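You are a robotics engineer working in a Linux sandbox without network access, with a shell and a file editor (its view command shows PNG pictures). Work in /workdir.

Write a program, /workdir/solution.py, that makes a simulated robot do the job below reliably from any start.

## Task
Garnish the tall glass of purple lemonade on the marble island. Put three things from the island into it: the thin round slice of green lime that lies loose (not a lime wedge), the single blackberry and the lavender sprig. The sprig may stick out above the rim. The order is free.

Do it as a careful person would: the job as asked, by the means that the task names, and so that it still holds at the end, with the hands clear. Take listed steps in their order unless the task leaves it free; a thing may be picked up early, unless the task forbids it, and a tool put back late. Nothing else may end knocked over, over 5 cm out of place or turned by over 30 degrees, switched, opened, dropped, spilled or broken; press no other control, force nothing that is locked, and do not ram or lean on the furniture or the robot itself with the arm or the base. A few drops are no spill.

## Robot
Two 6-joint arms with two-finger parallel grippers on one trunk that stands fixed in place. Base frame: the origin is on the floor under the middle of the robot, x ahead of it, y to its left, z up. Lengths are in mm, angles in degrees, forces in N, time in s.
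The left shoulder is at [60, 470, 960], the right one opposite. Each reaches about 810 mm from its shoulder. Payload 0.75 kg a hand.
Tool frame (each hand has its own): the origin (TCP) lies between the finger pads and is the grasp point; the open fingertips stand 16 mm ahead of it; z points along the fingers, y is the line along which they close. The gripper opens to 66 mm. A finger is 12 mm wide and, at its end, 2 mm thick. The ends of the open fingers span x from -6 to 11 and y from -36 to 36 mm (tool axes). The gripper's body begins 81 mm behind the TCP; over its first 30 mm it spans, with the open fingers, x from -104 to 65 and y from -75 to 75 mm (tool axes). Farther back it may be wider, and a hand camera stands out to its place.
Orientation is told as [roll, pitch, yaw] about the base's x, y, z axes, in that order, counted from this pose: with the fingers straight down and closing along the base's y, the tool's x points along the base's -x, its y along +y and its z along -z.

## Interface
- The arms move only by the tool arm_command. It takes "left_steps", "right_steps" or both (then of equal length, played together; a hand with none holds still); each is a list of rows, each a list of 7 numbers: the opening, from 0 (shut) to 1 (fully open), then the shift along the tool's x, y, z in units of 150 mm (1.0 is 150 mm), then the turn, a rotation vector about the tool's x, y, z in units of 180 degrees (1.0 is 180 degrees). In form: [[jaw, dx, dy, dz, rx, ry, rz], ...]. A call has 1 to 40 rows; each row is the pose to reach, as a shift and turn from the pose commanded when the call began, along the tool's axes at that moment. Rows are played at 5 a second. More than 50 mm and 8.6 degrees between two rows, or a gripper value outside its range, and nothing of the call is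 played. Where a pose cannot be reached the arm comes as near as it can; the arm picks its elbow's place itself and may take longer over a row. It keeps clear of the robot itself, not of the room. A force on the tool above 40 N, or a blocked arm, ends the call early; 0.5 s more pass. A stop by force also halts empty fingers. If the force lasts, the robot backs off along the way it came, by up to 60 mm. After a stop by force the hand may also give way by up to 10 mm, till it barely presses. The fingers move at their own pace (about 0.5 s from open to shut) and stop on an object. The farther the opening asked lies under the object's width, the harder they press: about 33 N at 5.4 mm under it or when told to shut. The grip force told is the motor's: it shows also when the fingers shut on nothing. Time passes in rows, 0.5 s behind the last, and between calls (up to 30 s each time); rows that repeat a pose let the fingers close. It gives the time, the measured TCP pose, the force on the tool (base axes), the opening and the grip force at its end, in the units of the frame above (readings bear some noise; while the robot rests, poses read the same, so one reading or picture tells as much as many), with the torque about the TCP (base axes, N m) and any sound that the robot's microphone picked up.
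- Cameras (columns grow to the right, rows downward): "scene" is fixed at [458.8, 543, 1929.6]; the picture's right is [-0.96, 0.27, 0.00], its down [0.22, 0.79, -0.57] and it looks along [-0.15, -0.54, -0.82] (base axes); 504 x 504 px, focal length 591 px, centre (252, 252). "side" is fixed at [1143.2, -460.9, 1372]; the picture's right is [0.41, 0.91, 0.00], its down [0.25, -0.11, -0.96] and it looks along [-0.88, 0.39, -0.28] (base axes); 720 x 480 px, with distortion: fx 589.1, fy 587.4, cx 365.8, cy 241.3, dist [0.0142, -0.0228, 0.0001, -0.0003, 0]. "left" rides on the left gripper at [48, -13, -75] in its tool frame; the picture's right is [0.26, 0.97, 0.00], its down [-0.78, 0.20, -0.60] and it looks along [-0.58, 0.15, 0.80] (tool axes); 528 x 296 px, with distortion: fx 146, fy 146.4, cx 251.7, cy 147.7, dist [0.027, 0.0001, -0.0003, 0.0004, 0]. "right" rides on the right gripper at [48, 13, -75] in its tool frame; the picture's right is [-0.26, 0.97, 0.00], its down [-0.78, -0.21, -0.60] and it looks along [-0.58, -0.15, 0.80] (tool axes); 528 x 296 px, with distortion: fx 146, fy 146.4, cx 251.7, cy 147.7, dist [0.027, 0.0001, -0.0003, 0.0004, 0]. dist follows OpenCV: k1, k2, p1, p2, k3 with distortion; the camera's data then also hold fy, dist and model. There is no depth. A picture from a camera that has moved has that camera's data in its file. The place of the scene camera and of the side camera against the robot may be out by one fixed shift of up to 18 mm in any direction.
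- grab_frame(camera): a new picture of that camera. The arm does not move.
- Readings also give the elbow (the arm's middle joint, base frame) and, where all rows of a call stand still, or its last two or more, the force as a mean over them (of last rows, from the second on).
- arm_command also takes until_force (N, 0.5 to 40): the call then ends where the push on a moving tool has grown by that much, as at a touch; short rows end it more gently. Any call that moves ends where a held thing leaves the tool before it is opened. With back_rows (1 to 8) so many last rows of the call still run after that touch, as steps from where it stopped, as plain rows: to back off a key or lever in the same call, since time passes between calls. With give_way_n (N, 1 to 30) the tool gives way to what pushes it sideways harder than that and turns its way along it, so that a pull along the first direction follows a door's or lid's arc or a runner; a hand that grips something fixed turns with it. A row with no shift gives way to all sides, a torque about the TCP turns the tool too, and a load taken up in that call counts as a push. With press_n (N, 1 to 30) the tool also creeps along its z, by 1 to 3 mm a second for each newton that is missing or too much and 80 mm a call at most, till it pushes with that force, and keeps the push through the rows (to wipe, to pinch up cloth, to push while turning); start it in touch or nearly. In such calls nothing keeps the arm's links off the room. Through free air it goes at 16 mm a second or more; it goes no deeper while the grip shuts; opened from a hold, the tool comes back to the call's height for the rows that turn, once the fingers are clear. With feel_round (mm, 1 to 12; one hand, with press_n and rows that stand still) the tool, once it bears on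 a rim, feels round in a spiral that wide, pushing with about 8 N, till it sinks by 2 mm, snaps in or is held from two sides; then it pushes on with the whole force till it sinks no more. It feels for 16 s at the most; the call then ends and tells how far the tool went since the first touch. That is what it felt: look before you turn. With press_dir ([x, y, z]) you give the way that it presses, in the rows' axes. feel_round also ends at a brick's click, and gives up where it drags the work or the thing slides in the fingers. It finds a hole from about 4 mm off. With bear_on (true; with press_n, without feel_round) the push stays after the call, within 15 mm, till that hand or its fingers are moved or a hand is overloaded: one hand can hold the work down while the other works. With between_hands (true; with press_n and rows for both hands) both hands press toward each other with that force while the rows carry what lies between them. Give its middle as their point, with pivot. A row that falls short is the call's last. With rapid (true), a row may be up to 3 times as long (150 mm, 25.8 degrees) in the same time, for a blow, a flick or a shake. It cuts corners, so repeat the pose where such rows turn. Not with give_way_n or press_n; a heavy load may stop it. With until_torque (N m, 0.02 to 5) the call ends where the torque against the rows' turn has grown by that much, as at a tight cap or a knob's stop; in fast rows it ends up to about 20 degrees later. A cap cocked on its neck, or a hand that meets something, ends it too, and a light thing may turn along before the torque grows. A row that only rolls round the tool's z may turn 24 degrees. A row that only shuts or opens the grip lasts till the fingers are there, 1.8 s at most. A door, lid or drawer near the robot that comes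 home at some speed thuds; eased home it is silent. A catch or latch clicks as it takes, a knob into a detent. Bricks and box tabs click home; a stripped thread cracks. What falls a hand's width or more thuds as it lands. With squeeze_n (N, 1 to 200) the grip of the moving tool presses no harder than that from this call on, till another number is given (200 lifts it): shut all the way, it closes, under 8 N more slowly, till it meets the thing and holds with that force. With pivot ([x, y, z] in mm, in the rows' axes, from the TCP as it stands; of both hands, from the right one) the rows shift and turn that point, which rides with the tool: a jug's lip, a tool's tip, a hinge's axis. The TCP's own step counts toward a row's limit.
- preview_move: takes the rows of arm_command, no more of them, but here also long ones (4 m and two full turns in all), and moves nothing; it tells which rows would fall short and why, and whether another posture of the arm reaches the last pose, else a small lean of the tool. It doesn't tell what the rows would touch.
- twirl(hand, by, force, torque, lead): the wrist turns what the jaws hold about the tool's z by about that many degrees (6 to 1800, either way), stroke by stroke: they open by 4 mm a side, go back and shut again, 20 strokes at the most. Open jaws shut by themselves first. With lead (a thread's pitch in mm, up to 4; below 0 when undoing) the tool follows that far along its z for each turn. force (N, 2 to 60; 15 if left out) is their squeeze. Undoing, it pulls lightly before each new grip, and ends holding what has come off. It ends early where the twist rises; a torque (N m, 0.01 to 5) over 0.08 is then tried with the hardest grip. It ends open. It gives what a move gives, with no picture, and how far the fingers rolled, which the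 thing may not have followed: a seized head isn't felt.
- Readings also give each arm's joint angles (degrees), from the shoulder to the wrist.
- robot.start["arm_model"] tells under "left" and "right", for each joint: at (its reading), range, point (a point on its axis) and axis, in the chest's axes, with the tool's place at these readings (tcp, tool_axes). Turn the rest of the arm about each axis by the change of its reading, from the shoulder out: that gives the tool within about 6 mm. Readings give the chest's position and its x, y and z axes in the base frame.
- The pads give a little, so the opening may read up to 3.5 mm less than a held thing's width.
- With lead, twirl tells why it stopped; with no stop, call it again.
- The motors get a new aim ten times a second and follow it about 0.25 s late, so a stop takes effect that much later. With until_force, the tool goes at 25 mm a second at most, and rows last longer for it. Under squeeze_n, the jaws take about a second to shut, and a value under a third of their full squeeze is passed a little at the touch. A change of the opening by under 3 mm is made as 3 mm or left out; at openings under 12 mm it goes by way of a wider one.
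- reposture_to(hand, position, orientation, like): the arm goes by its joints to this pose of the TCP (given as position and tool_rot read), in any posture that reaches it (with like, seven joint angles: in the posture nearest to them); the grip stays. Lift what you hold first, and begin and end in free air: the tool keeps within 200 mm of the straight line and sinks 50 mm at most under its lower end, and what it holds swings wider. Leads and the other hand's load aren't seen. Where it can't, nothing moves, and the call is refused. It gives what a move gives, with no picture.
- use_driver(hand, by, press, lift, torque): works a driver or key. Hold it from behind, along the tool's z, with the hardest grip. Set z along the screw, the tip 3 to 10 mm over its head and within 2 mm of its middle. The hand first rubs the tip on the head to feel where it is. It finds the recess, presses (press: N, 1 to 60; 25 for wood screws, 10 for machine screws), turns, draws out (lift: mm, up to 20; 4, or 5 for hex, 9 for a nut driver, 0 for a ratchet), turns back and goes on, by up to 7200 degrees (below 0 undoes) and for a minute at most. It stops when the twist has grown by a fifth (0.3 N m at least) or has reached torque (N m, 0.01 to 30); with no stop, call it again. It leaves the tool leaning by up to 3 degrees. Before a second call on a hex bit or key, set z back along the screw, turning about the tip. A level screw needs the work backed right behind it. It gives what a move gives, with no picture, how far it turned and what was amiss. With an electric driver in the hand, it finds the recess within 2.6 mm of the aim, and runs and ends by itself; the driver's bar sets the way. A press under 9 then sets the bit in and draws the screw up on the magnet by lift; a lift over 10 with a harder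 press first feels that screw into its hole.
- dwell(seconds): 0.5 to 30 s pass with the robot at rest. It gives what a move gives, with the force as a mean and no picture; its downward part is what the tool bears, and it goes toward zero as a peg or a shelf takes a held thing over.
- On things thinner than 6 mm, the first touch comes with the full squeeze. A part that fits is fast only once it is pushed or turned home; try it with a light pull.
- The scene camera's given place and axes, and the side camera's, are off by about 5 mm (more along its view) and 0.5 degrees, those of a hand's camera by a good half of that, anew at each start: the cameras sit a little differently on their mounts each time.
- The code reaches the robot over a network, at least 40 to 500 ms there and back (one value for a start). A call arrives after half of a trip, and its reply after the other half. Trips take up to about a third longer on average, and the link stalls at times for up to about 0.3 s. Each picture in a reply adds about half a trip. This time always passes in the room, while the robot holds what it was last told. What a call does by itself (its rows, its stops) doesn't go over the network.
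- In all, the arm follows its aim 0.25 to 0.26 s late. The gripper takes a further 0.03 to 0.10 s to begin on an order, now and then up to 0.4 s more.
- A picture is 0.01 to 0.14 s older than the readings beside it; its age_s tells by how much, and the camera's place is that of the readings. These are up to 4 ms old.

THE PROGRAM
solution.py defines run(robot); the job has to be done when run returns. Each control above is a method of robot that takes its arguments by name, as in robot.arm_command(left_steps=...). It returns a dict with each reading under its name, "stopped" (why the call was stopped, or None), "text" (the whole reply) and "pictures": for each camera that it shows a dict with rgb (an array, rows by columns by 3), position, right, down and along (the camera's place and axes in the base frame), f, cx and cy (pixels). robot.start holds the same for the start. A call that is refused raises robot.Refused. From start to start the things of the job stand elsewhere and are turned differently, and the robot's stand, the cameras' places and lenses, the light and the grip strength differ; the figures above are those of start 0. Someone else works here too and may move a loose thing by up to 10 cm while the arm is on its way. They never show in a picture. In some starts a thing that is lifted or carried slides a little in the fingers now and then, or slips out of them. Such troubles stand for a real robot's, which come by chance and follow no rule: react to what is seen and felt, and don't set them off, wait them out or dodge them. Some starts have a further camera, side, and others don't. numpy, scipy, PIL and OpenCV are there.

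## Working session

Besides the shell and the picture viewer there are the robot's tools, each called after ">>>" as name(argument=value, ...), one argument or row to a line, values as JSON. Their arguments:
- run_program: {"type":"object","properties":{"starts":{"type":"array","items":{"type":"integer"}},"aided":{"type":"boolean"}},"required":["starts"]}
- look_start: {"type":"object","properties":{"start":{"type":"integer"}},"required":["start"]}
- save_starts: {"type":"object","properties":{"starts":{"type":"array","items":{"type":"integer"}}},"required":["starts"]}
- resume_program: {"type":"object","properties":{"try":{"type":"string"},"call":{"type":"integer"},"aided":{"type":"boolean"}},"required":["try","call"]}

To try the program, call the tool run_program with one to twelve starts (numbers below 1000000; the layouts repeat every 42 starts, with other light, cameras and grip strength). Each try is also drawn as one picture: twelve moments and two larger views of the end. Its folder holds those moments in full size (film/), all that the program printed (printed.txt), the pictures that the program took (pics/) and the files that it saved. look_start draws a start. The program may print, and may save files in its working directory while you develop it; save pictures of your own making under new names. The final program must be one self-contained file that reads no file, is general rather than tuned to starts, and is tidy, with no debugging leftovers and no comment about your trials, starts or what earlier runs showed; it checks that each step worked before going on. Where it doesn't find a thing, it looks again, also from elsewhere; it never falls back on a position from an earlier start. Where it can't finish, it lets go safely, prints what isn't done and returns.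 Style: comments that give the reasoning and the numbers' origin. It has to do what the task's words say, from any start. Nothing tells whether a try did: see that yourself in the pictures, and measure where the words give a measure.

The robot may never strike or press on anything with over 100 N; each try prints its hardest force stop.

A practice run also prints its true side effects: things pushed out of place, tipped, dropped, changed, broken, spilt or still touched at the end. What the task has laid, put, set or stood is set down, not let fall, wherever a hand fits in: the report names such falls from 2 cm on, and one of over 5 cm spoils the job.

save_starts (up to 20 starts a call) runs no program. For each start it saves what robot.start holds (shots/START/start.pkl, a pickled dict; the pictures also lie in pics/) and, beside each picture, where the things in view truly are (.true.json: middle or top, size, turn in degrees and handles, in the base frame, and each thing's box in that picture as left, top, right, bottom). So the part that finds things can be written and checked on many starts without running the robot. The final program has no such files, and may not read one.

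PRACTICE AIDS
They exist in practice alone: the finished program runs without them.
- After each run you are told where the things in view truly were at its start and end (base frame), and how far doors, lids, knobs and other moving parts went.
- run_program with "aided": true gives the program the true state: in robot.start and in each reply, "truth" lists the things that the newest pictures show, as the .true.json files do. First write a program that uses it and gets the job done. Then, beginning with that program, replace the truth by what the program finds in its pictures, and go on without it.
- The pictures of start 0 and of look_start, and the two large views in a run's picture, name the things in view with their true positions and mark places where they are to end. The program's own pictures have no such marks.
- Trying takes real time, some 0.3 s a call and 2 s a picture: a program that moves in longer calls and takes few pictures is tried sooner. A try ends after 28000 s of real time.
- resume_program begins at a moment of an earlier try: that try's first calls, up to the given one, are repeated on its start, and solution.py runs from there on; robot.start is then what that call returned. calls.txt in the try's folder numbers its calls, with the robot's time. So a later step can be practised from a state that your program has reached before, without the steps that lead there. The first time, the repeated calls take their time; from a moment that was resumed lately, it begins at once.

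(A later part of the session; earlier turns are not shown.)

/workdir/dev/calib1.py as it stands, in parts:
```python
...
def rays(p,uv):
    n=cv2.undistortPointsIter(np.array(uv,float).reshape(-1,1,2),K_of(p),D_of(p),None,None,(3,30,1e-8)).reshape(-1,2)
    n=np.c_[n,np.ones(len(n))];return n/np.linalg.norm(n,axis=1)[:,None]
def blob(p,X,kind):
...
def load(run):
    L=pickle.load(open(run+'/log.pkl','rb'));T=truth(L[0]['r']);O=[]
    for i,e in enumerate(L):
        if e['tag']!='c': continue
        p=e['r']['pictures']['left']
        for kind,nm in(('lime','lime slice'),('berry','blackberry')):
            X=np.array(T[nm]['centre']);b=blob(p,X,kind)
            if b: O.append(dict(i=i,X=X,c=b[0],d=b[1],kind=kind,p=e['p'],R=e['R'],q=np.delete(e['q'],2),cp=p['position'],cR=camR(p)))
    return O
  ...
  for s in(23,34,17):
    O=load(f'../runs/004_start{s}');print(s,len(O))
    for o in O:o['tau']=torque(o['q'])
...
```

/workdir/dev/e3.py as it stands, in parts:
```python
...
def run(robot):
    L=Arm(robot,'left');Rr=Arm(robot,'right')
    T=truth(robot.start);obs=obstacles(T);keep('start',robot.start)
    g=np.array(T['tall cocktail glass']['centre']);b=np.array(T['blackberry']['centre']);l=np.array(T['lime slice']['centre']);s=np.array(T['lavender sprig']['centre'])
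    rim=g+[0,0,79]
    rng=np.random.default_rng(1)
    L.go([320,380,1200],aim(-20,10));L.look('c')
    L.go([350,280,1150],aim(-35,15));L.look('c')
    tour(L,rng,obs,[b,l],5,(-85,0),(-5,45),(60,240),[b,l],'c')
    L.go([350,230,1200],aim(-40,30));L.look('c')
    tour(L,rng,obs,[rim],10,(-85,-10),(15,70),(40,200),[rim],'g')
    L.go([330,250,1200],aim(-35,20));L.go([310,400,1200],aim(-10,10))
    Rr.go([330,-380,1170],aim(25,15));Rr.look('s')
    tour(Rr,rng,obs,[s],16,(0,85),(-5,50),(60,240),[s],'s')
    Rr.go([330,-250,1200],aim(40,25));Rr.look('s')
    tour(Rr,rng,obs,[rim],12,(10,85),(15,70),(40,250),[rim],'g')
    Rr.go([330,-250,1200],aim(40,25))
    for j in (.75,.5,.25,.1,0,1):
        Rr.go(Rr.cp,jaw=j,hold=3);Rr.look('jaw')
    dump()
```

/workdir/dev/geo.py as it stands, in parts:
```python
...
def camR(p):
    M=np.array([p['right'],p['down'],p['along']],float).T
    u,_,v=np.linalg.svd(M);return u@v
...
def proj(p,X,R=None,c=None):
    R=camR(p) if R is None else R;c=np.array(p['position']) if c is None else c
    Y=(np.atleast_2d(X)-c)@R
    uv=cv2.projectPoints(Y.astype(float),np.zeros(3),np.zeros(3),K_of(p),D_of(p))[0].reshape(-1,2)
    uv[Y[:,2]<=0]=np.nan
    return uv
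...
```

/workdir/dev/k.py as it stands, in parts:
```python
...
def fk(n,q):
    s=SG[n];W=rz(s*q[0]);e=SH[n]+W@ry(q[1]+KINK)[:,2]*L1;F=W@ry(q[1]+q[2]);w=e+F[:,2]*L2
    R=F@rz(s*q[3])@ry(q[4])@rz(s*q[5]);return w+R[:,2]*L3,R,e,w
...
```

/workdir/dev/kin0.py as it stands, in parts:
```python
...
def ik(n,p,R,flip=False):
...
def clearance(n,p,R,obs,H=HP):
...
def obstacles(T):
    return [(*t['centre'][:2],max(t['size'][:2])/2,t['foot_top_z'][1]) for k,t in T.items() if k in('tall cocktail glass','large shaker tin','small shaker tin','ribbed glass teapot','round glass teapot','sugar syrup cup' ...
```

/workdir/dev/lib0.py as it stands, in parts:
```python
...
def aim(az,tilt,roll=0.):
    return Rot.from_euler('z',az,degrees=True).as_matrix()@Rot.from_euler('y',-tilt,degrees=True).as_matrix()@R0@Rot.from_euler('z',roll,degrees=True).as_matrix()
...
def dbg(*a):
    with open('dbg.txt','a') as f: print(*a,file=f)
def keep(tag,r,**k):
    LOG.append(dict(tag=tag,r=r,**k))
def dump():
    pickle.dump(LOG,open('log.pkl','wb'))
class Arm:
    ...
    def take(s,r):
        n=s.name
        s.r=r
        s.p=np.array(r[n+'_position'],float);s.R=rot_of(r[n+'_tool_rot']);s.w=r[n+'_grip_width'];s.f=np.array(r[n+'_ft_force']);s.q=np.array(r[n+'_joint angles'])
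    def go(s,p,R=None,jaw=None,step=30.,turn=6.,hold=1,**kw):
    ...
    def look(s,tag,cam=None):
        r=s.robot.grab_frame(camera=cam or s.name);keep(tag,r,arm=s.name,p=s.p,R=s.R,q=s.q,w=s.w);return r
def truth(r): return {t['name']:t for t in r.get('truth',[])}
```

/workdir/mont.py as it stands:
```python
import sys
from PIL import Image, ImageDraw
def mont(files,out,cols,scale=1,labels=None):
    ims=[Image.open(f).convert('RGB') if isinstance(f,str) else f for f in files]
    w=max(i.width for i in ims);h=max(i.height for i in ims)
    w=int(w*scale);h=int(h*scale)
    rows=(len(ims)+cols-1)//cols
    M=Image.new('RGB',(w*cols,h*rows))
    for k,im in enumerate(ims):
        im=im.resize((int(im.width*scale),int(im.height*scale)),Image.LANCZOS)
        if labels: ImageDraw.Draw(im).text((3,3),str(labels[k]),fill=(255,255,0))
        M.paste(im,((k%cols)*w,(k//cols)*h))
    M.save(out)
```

View /workdir/m1.png

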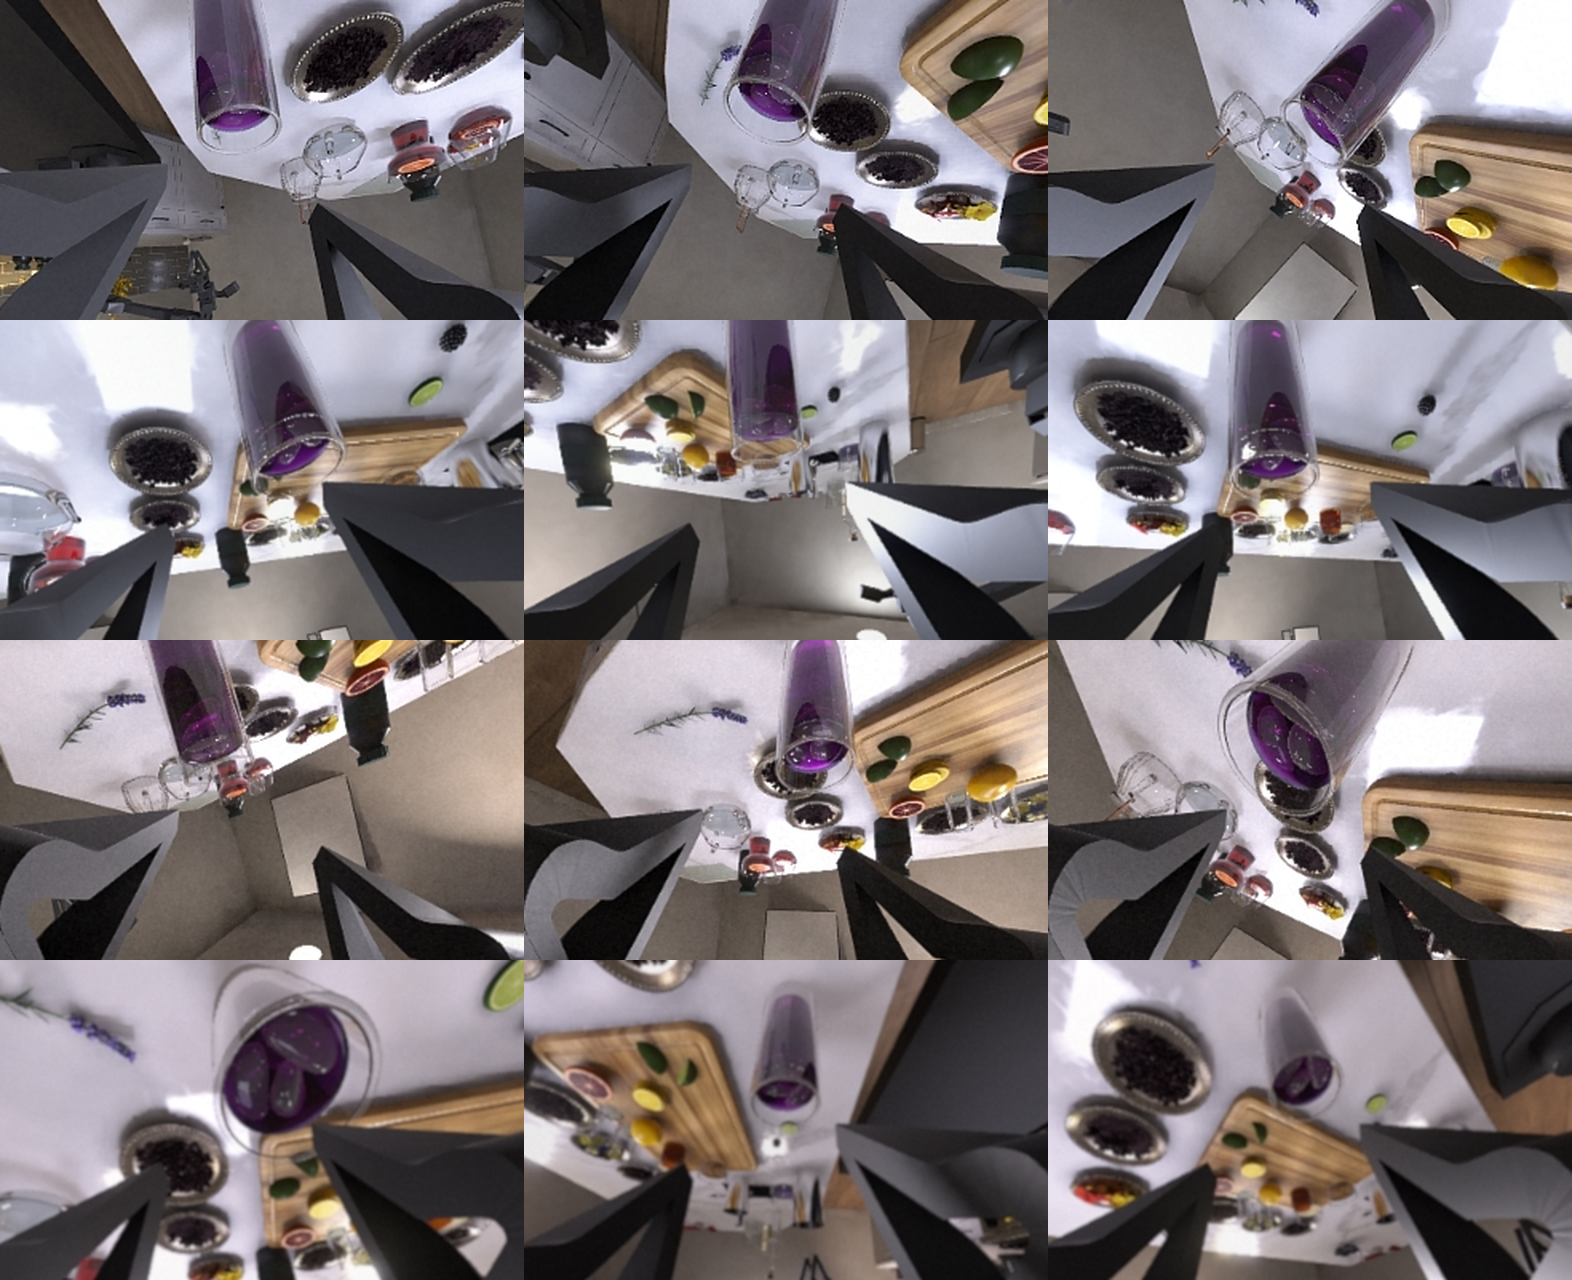

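View /workdir/m2.png

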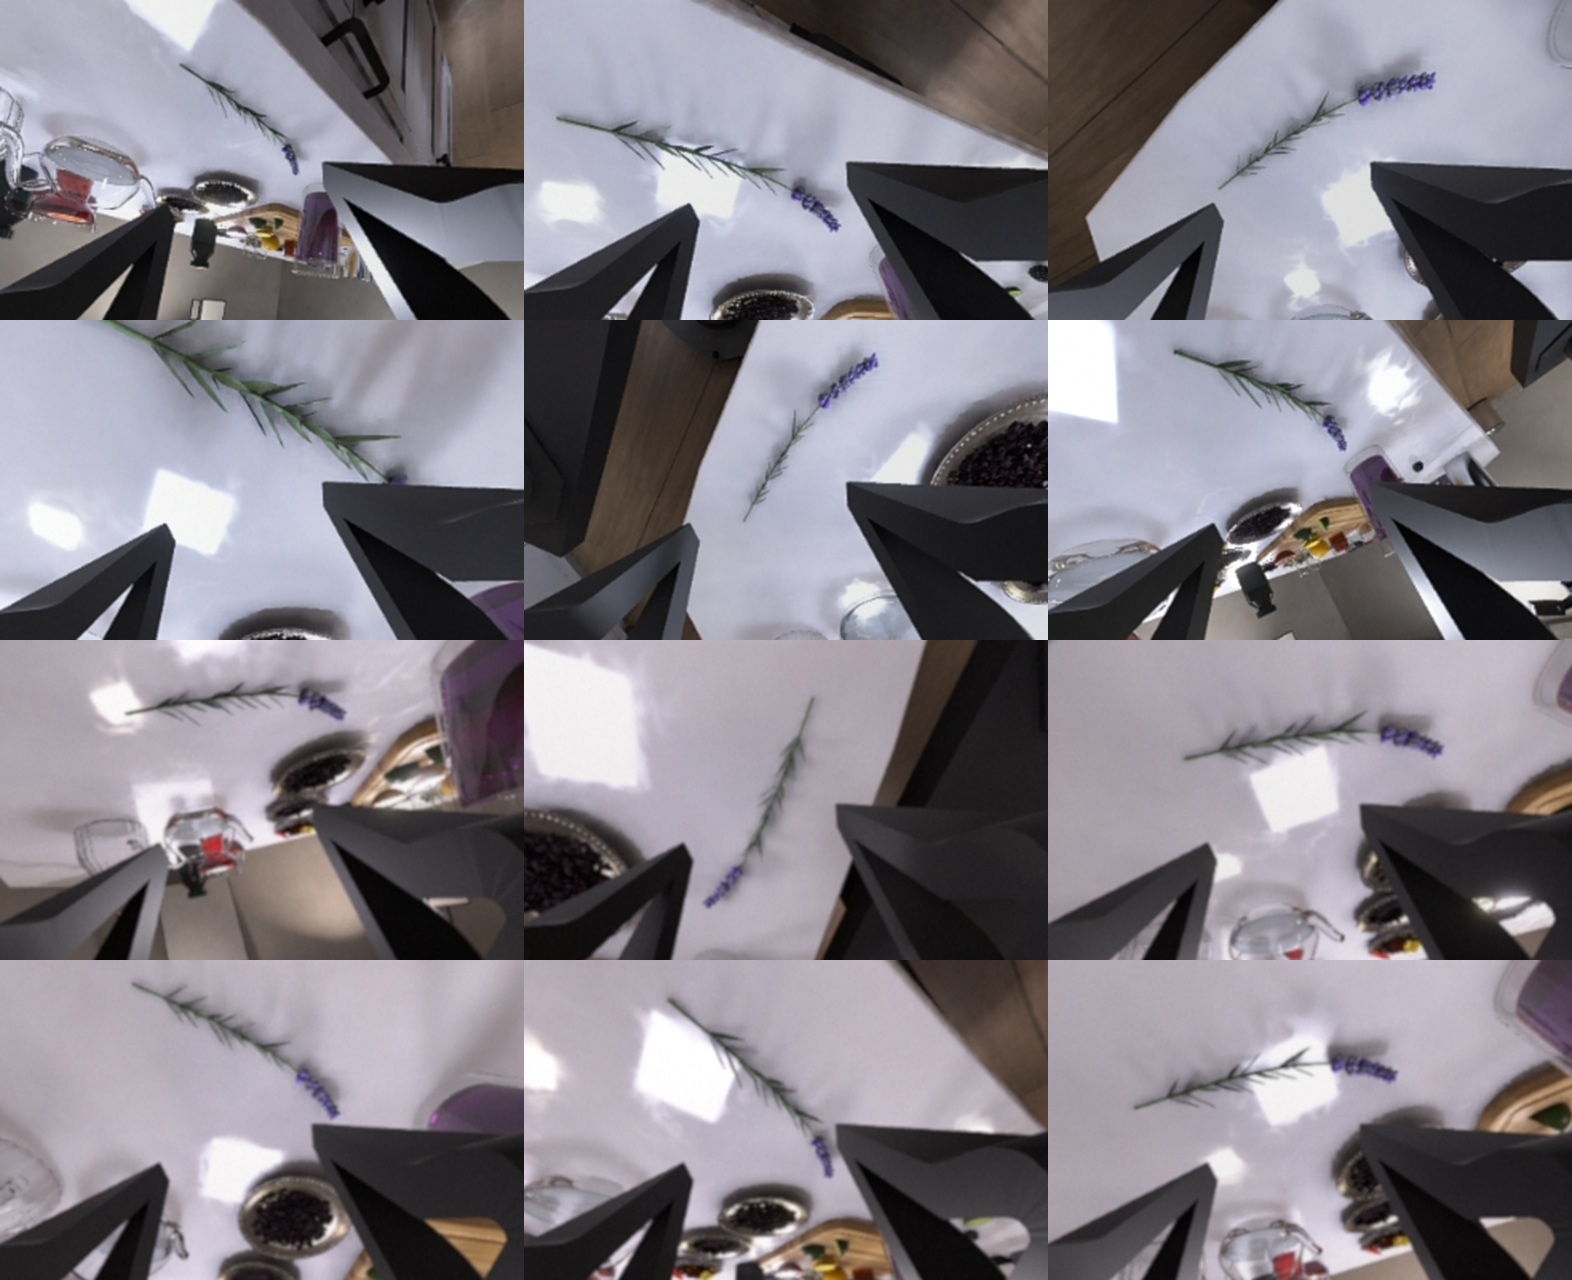

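```bash
cd /workdir/dev; cat > col.py <<'E'
from geo import *
from scipy import ndimage as ni
def white(p):
    im=p['rgb'].astype(np.float32)
    h,w=im.shape[:2];ys,xs=np.mgrid[0:h:4,0:w:4]
    d=np.c_[(xs.ravel()-p['cx'])/p['f'],(ys.ravel()-p['cy'])/p['f'],np.ones(xs.size)]@camR(p).T
    t=(915-p['position'][2])/np.minimum(d[:,2],-1e-3);X=p['position']+d*t[:,None]
    c=im[ys.ravel(),xs.ravel()]
    ok=(X[:,0]>280)&(X[:,0]<650)&(abs(X[:,1])<480)&(c.max(1)<250)&(c.min(1)>.7*c.max(1))&(c.mean(1)>70)
    c=c[ok]
    if len(c)<20: return np.ones(3),150
    c=c[c.mean(1)>=np.percentile(c.mean(1),50)]
    wv=np.median(c/c.mean(1)[:,None],0);return wv,np.median(c.mean(1))
if __name__=='__main__':
    ims=[]
    P=[]
    for s,ks in((23,(12,33,45)),(17,(14,35,47))):
        L=pickle.load(open(f'../runs/005_start{s}/log.pkl','rb'))
        for k in ks: p=list(L[k]['r']['pictures'].values())[0];P.append((p,(100,0,428,200)))
    for s in (2,4,5):
        p=pickle.load(open(f'../shots/{s}/start.pkl','rb'))['pictures']['scene'];P.append((p,(60,210,388,410)))
    for p,b in P:
        wv,lv=white(p);im=cv2.GaussianBlur(p['rgb'].astype(np.float32)/wv.astype(np.float32),(0,0),.6);r,g,bl=im.transpose(2,0,1);v=im.mean(2)+.15*lv
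        print(wv.round(3),lv)
        f=lambda a,k:Image.fromarray(np.clip(128+a*k,0,255).astype(np.uint8)).crop(b)
        ims+=[Image.fromarray(p['rgb']).crop(b),f((np.minimum(r,bl)-g)/v,400),f((bl-np.maximum(r,g))/v,400),f((g-np.maximum(r,bl))/v,600),f((np.minimum(r,g)-bl)/v,300)]
    mont(ims,'../m1.png',5,.95)
E
python3 col.py
```

```text
[0.972 0.971 1.06 ] 197.66667
[0.969 0.973 1.059] 200.33333
[0.972 0.972 1.056] 189.66667
[1.012 0.97  1.019] 213.33333
[1.009 0.962 1.028] 183.0
[1.007 0.961 1.03 ] 188.66667
[1.017 0.956 1.027] 197.66667
[0.968 0.948 1.084] 200.0
[0.992 0.973 1.035] 226.0
```

View /workdir/m1.png

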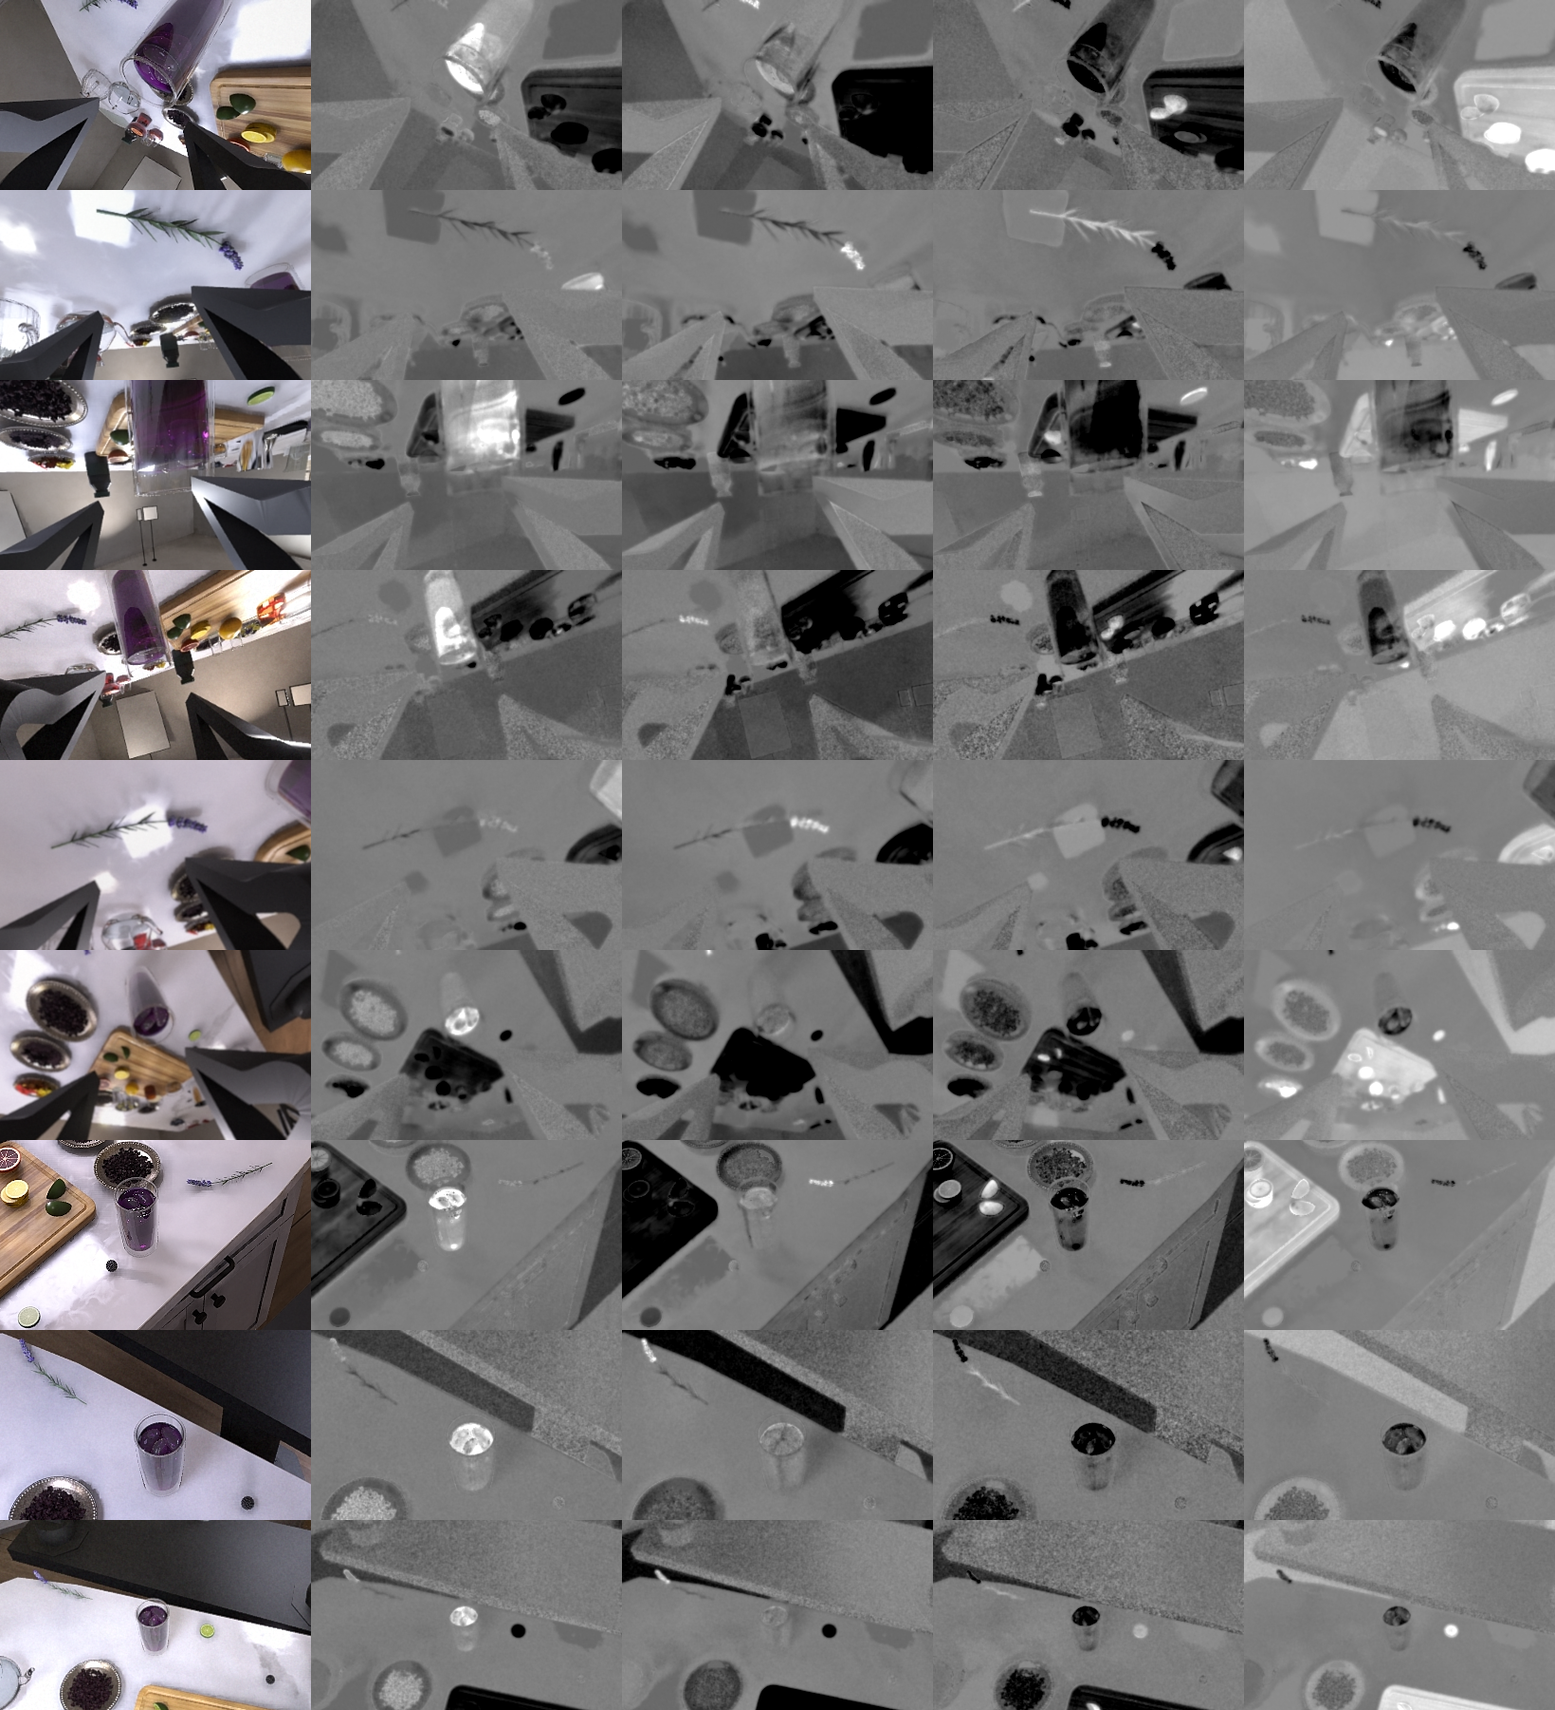

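```bash
cd /workdir/dev; cat > calib2.py <<'E'
from calib1 import *
from col import white
def sprig_pts(p,X):
    wv,lv=white(p);im=cv2.GaussianBlur(p['rgb'].astype(np.float32)/wv.astype(np.float32),(0,0),.6);r,g,bl=im.transpose(2,0,1);v=im.mean(2)
    d=np.linalg.norm(X-p['position']);uv=proj(p,X)[0];sc=146/d
    blue=(bl-np.maximum(r,g))/(v+.15*lv);mag=(np.minimum(r,bl)-g)/(v+.15*lv)
    m=ni.binary_closing((blue>.1)&(blue>mag),iterations=2)
    lab,n=ni.label(m);best=None
    for k in range(1,n+1):
        ys,xs=np.nonzero(lab==k)
        if np.hypot(xs.mean()-uv[0],ys.mean()-uv[1])<160*sc+30 and (best is None or len(xs)>len(best[0])): best=(xs,ys)
    if best is None or len(best[0])<15: return {}
    H=np.c_[best[0],best[1]].astype(float)
    k=int(12*sc)*2+5;bg=cv2.morphologyEx(v,cv2.MORPH_CLOSE,cv2.getStructuringElement(2,(k,k)))
    dk=(np.minimum(bg,lv*1.1)-v)/bg
    m2=(dk>.13)&(bg>.55*lv)|m
    lab2,_=ni.label(ni.binary_dilation(m2),np.ones((3,3)));ys,xs=np.nonzero((lab2==lab2[best[1][0],best[0][0]])&m2)
    S=np.c_[xs,ys].astype(float);hc=H.mean(0);dd=np.linalg.norm(S-hc,axis=1);tip=S[dd>dd.max()-1].mean(0)
    u=np.linalg.svd(H-hc,full_matrices=False)[2][0]
    if u@(tip-hc)>0:u=-u
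    t=(H-hc)@u;ry_=rays(p,H);w=ry_[:,2]**3
    out={'tip':tip,'top':hc+u*t.max(),'base':hc+u*t.min()}
    out={k:rays(p,a)[0] for k,a in out.items() if 2<a[0]<525 and 2<a[1]<293}
    if 'top' in out and 'base' in out: c=(ry_*w[:,None]).sum(0);out['head']=c/np.linalg.norm(c)
    return out
def pose(n,o,x):
    p0,R0_,_,_=fk(n,o['q']);p,R,_,_=fk(n,o['q']+x[:6]);p=o['p']+p-p0;R=R@R0_.T@o['R']
    return p+R@(o['R'].T@(o['cp']-o['p'])+x[6:9]),R@o['R'].T@o['cR']
def rec(e):
    p=e['r']['pictures'][e['arm']];return dict(p=e['p'],R=e['R'],q=np.delete(e['q'],2),cp=p['position'],cR=camR(p),pic=p)
if __name__=='__main__':
  np.set_printoptions(precision=2,suppress=True,linewidth=150)
  out={}
  for s in(23,17):
    L=pickle.load(open(f'../runs/005_start{s}/log.pkl','rb'));T=truth(L[0]['r']);X=np.array(T['lavender sprig']['centre']);O=[]
    names=['tip','top','base','head']
    for e in L[1:]:
        if e['arm']!='right' or e['tag']=='jaw':continue
        o=rec(e)
        if e['tag']=='s':
            for k,c in sprig_pts(o['pic'],X).items():O.append(dict(o,k=names.index(k),c=c))
        for kind,nm in(('lime','lime slice'),('berry','blackberry')):
            Y=np.array(T[nm]['centre'])
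            if np.isfinite(proj(o['pic'],Y)).all():
                b=blob(o['pic'],Y,kind)
                if b:O.append(dict(o,k=None,X=Y,c=b[0]))
    a=np.radians(T['lavender sprig']['yaw']);u=np.array([np.cos(a),np.sin(a),0]);F=np.c_[u,np.cross([0,0,1],u),[0,0,1]]
    def res(x):
        r=[]
        for o in O:
            c,R=pose('right',o,x);Y=R.T@((o['X'] if o['k'] is None else X+F@x[9+3*o['k']:12+3*o['k']])-c);r.append(np.degrees(Y/np.linalg.norm(Y)-o['c'])[:2])
        return np.array(r)
    x0=np.r_[np.zeros(9),-102,0,0,102,0,0,50,0,0,75,0,0]
    f=least_squares(lambda x:np.r_[res(x).ravel(),x[:6]*.05,x[6:9]*.08,(x[9]+x[12])*.5,(x[10]+x[13])*.02],x0,loss='cauchy',f_scale=.4)
    r=res(f.x);print(s,len(O),sum(o['k'] is None for o in O),f.x[:9],'med',np.median(abs(r),0),(np.abs(r).max(1)>1).sum());print(f.x[9:].reshape(4,3))
    out[s,'right']=f.x[:9]
    O=load(f'../runs/004_start{s}')
    def res2(x):
        r=[]
        for o in O:
            c,R=pose('left',o,x);Y=R.T@(o['X']-c);r.append(np.degrees(Y/np.linalg.norm(Y)-o['c'])[:2])
        return np.ravel(r)
    out[s,'left']=least_squares(lambda x:np.r_[res2(x),x*.02],np.zeros(9),loss='cauchy',f_scale=.4).x
  pickle.dump(out,open('cal.pkl','wb'));print(out)
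E
python3 calib2.py
```

```text
23 91 21 [-1.78 -0.04 -0.16  3.68  2.37  0.05 -2.62 -1.01  0.67] med [0.09 0.1 ] 8
[[-99.96  25.12 -11.24]
 [ 99.84  -8.27   7.65]
 [ 51.73  12.14  -5.75]
 [ 74.44   1.86  -1.87]]
17 89 20 [ 0.83 -0.23  0.4  -4.09  1.51  0.43 -1.89  1.84  0.57] med [0.08 0.07] 7
[[-107.15   25.71  -13.53]
 [  91.74   -9.7     5.85]
 [  45.05   10.62   -7.27]
 [  66.95    0.96   -2.37]]
{(23, 'right'): array([-1.78, -0.04, -0.16,  3.68,  2.37,  0.05, -2.62, -1.01,  0.67]), (23, 'left'): array([ 0.55,  0.48, -0.38, -1.87,  0.29, -0.53, -0.19,  1.2 , -2.98]), (17, 'right'): array([ 0.83, -0.23,  0.4 , -4.09,  1.51,  0.43, -1.89,  1.84,  0.57]), (17, 'left'): array([-0.82,  0.9 , -0.95,  0.08,  1.96, -0.72,  1.1 , -2.81, -6.99])}
```

```bash
cd /workdir/dev; python3 -c "
from geo import *
ims=[]
for run,arm in (('004_start23','left'),('005_start23','right')):
  L=pickle.load(open(f'../runs/{run}/log.pkl','rb'))
  G=[e for e in L if e['tag']=='jaw']
  for e in [G[5],G[1],G[4]]:
    p=e['r']['pictures'][arm];im=Image.fromarray((255*(p['rgb']/255.)**.55).astype(np.uint8)).resize((528*3,296*3),Image.BICUBIC);d=ImageDraw.Draw(im)
    for s in(-1,1):
      for x in(-6,0,6,11):
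        uv=(proj(p,e['p']+e['R']@[x,s*e['w']/2,16])[0]+.5)*3;d.ellipse([uv[0]-2,uv[1]-2,uv[0]+2,uv[1]+2],fill=(255,0,0))
    ims.append(im.crop((500,220,1030,620)))
mont(ims,'../m1.png',3,1)
"
```

```text
(no output)
```

View /workdir/m1.png

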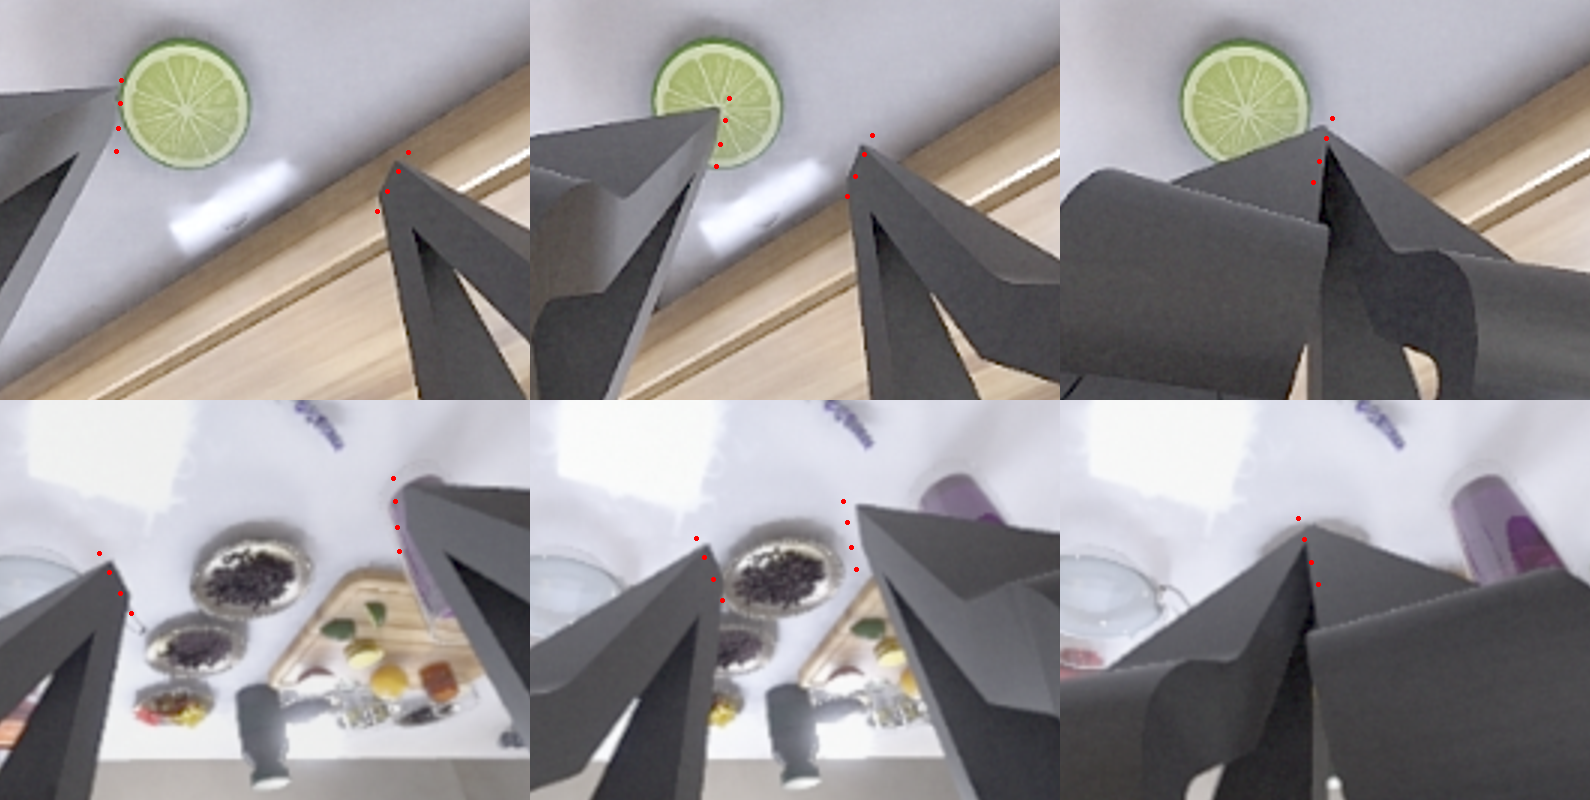

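```bash
cd /workdir/dev; python3 -c "
from geo import *
ims=[]
L=pickle.load(open(f'../runs/004_start23/log.pkl','rb'))
G=[e for e in L if e['tag']=='jaw']
for e in [G[5],G[2]]:
    print(e['w'])
    p=e['r']['pictures']['left'];im=Image.fromarray((255*(p['rgb']/255.)**.45).astype(np.uint8)).resize((528*3,296*3),Image.BICUBIC);d=ImageDraw.Draw(im)
    ims.append(im.crop((0,240,1584,888)))
mont(ims,'../m1.png',1,1)
"
```

```text
65.7
17.0
```

View /workdir/m1.png

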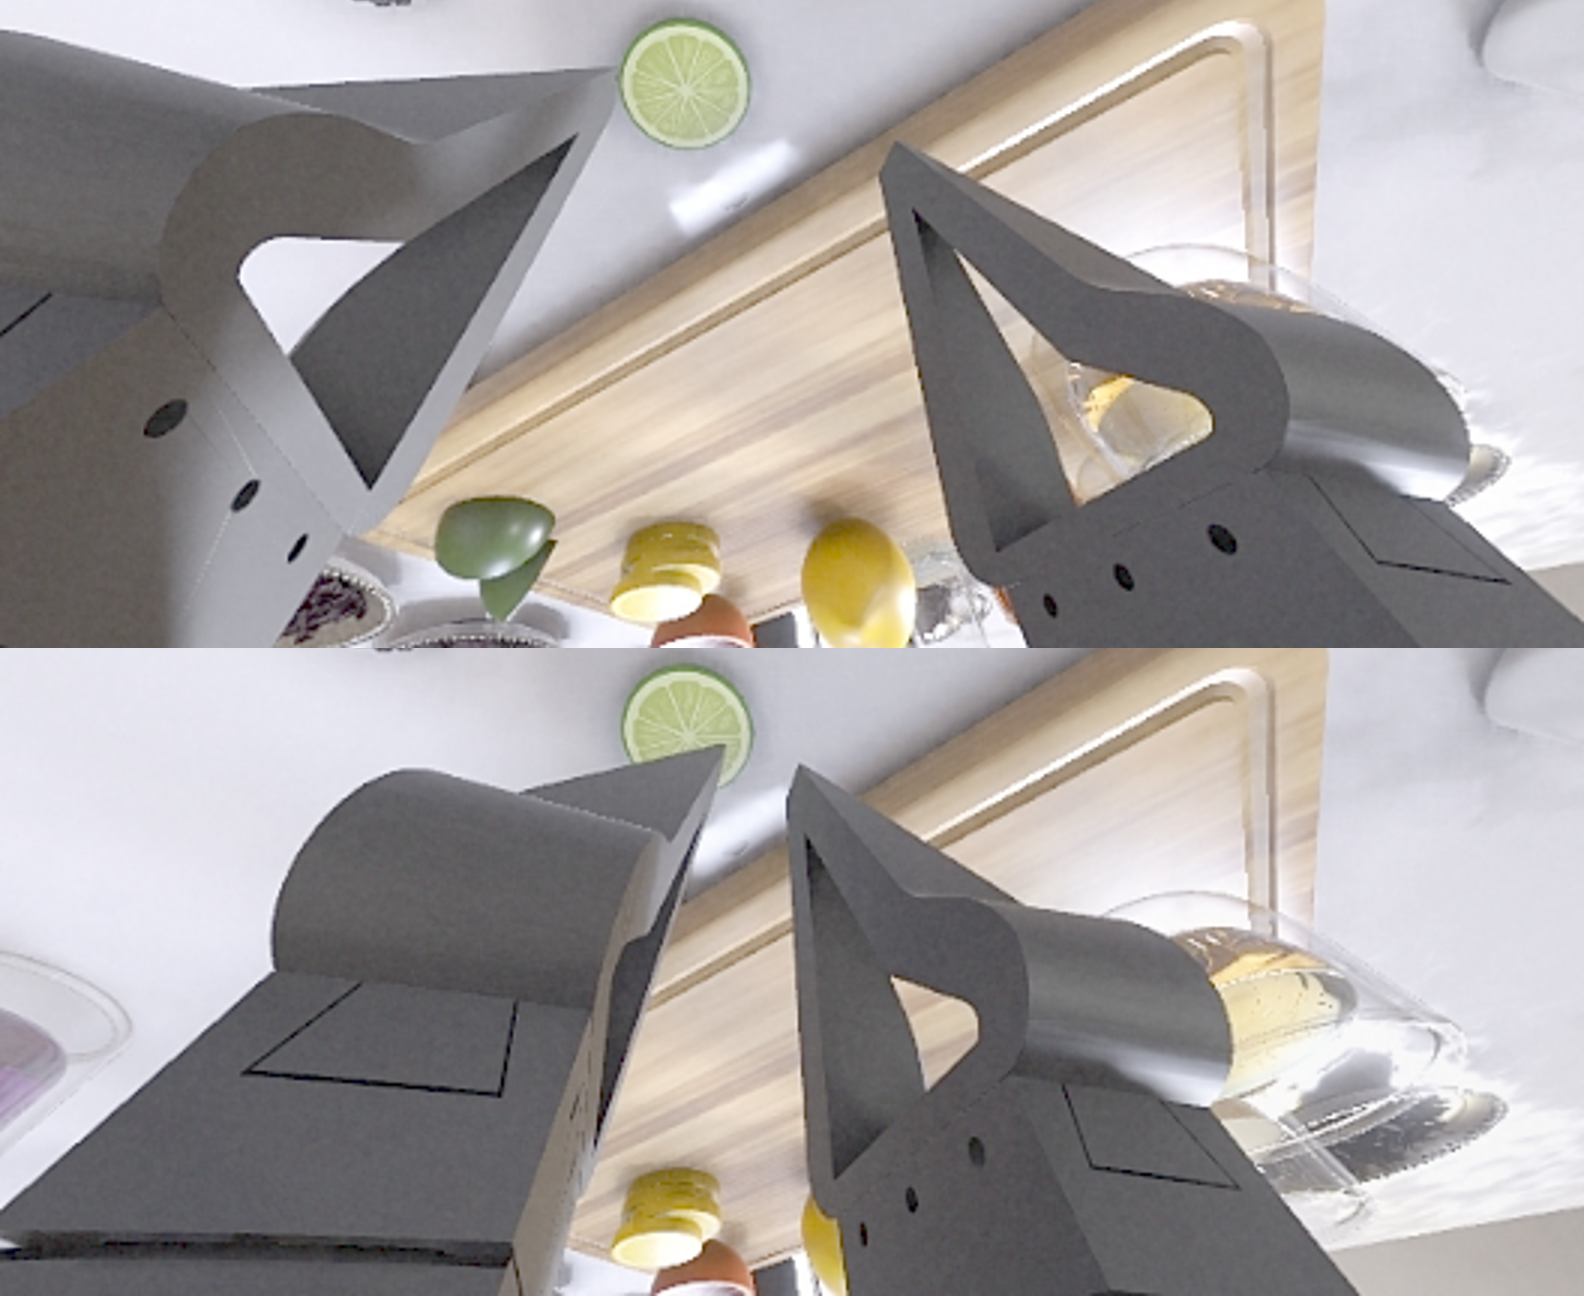

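```bash
cd /workdir/dev; python3 -c "
from calib1 import *
np.set_printoptions(precision=1,suppress=True)
L=pickle.load(open(f'../runs/004_start23/log.pkl','rb'))
G=[e for e in L if e['tag']=='jaw'];e=G[5];p=e['r']['pictures']['left']
Rc=e['R'].T@camR(p);c=e['R'].T@(p['position']-e['p'])
def tri(a,b,s):
    A=[];B=[]
    for uv,w,off in((a,65.7,0),(b,17,648)):
        d=Rc@rays(p,[[uv[0]/3-.5,(uv[1]-off+240)/3-.5]])[0];M=np.eye(3)-np.outer(d,d);A.append(M);B.append(M@(c-[0,s*w/2,0]))
    return np.linalg.lstsq(np.vstack(A),np.hstack(B),rcond=None)[0]
for n,a,b,s in [('tipR',(895,142),(801,765),1),('tipR2',(880,175),(788,797),1),('kink',(1095,287),(912,895),1),('round top',(1235,310),(1005,903),1),('round base in',(1275,468),(1012,1077),1),('round base out',(1450,502),(1215,1105),1),('far base',(975,580),(822,1213),1),('hole',(1223,540),(976,1150),1),('sq',(1510,582),(1240,1188),1),('tipL',(612,68),(724,744),-1),('kinkL',(430,141),(668,838),-1),('rbL',(162,302),(590,1007),-1)]:
    print(n,tri(a,b,s))
# outer edge of finger on plane x=const
for uv,w,off in [((520,793),17,648),((620,770),17,648),((1010,900),17,648),((400,768),17,648),((275,965),17,648)]:
    d=Rc@rays(p,[[uv[0]/3-.5,(uv[1]-off+240)/3-.5]])[0]
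    print(uv,[c+d*(x-c[0])/d[0]-[0,np.sign(uv[0]-760)*8.5,0] for x in (10,13,16,25)])
"
```

```text
tipR [ 6.7 -0.2 19.7]
tipR2 [-1.1 -1.2 16.6]
kink [ 19.5   4.1 -38.2]
round top [ 27.4   6.2 -47.4]
round base in [ 20.    5.8 -58.7]
round base out [ 18.9  26.2 -58. ]
far base [-26.4   7.3 -55.5]
hole [ 11.8   6.6 -61. ]
sq [ 18.8  22.2 -63.8]
tipL [ 8.7 -2.  16.5]
kinkL [ 18.3  -7.5 -35.5]
rbL [ 19.   -9.4 -57.7]
(520, 793) [array([ 10. , -29.6, -20.8]), array([ 13. , -27.6, -25.2]), array([ 16. , -25.7, -29.5]), array([ 25. , -19.9, -42.6])]
(620, 770) [array([ 10. , -18.9,  -7.8]), array([ 13. , -17.8, -13.2]), array([ 16. , -16.7, -18.6]), array([ 25. , -13.4, -34.7])]
(1010, 900) [array([ 10. ,  32.1, -21.3]), array([ 13. ,  27.8, -25.6]), array([ 16. ,  23.5, -29.9]), array([ 25. ,  10.7, -42.9])]
(400, 768) [array([ 10. , -44.6, -21.1]), array([ 13. , -41.5, -25.4]), array([ 16. , -38.4, -29.7]), array([ 25. , -29. , -42.7])]
(275, 965) [array([ 10. , -35.3, -52.1]), array([ 13. , -32.9, -54. ]), array([ 16. , -30.5, -55.9]), array([ 25. , -23.4, -61.5])]
```

```bash
cd /workdir/dev; cat > lib1.py <<'E'
class CArm(Arm):
    def __init__(s,robot,name,dq):
        super().__init__(robot,name);s.dq=np.array(dq,float)
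    def true(s):
        q=np.delete(s.q,2);p0,Ra,_,_=fk(s.name,q);p,R,_,_=fk(s.name,q+s.dq);return s.p+p-p0,R@Ra.T@s.R
    def read_of(s,p,R):
        q0=np.delete(s.q,2)
        qs=[q for q in (ik(s.name,p,R),ik(s.name,p,R,True))]
        q=min(qs,key=lambda q:np.abs(q-q0).sum())
        return fk(s.name,q-s.dq)[:2]
    def to(s,p,R,fix=0,**kw):
        p=np.array(p,float);a,Ra=s.read_of(p,R)
        r=s.go(a,Ra,**kw)
        for k in range(fix):
            e=p-s.true()[0]
            if np.linalg.norm(e)<1.2: break
            r=s.go(s.cp+e,hold=2)
        s.show(r)
        return r
    def show(s,r,tag=''):
        T=truth(r);p,R=s.true()
        dbg('   true',tag,np.round(p,1),'|',[(k[:4],t['centre'],t['yaw'],t['tilt'],np.round(R.T@(t['centre']-p)).tolist()) for k,t in T.items() if k in('lime slice','blackberry','lavender sprig')],T['tall cocktail glass']['centre'],[t['centre'] for t in r['truth'] if t['name']=='ice cube'])
    def wait(s,t):
        r=s.robot.dwell(seconds=t);s.take(r);s.show(r,'dwell')
E
cat > e4.py <<'E'
def run(robot):
    L=CArm(robot,'left',[ 0.55,0.48,-0.38,-1.87,0.29,-0.53]);Rr=CArm(robot,'right',[-1.78,-0.04,-0.16,3.68,2.37,0.05])
    T=truth(robot.start);keep('start',robot.start)
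    g=np.array(T['tall cocktail glass']['centre'])
    L.go([320,380,1200],aim(-20,10));L.go([350,280,1150],aim(-35,15))
    for nm,w in(('blackberry',21),('lime slice',40)):
        X=np.array(T[nm]['centre']);az=np.degrees(np.arctan2(X[1]-470,X[0]-60));R=aim(az,20)
        tip=np.array([X[0],X[1],920 if w<30 else 918]);p=tip-R@[3,0,14]
        L.to(p+[0,0,60],R,jaw=1,fix=1);L.look('h')
        L.to(p+[0,0,15],R,fix=2,step=10);L.look('h')
        r=L.go(L.cp+[0,0,-25],step=3,until_force=4);L.show(r,'touch');L.look('touch')
        r=L.go(L.cp+[0,0,2],step=3);L.show(r,'up')
        r=L.go(L.cp,jaw=0,hold=8,squeeze_n=4);L.show(r,'shut');L.look('shut')
        r=L.go(L.cp+[0,0,40],step=8);L.show(r,'lift');L.look('lift')
        L.to([X[0]-30,X[1],1130],R)
        az=np.degrees(np.arctan2(g[1]-470,g[0]-60));R=aim(az,35)
        p=np.array([g[0],g[1],1073-10])-R@[3,0,14]
        L.to(p+[0,0,45],R,fix=2);L.look('over');L.look('over','side');L.look('over','scene')
        L.to(p,R,step=6,fix=1);L.look('in');L.look('in','side');L.look('in','scene')
        r=L.go(L.cp,jaw=(L.w+7)/66,hold=3);L.show(r,'open');L.look('open');L.wait(.5);L.wait(1)
        L.to(p+[0,0,45],R,step=10);L.wait(2);L.look('after');L.look('after','side');L.look('after','scene')
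        L.to([350,200,1150],aim(-40,25))
    Rr.go([330,-380,1170],aim(25,15))
    X=np.array(T['lavender sprig']['centre']);a=np.radians(T['lavender sprig']['yaw']);u=np.array([np.cos(a),np.sin(a),0]);F=np.c_[u,np.cross([0,0,1],u),[0,0,1]]
    H=X+F@[62,5,-3];d=F@[48,-20,0];az=np.degrees(np.arctan2(d[1],d[0]))
    R=aim(az,12);print('clear',clearance('right',H+[0,0,8],R,obstacles(T)),ik('right',H,R))
    R=aim(az-180,0);print('clear',clearance('right',H+[0,0,8],R,obstacles(T)),ik('right',H,R))
    p=np.array([H[0],H[1],918])-R@[3,0,16]
    Rr.to([330,-220,1120],aim(-30,0));Rr.to([380,-160,1050],R)
    Rr.to(p+[0,0,50],R,jaw=.6,fix=1);Rr.look('h')
    Rr.to(p+[0,0,15],R,fix=2,step=10);Rr.look('h')
    r=Rr.go(Rr.cp+[0,0,-25],step=3,until_force=4);Rr.show(r,'touch');Rr.look('touch')
    r=Rr.go(Rr.cp+[0,0,2],step=3)
    r=Rr.go(Rr.cp,jaw=0,hold=8,squeeze_n=4);Rr.show(r,'shut');Rr.look('shut');Rr.look('shut','side')
    r=Rr.go(Rr.cp+[0,0,40],step=8);Rr.show(r,'lift');Rr.look('lift');Rr.look('lift','side')
    Rr.to([350,-200,1120],R);Rr.look('lift');Rr.look('lift','side');Rr.look('lift','scene')
    dump()
E
cat lib0.py kin0.py lib1.py e4.py > ../solution.py
```

```text
(no output)
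```

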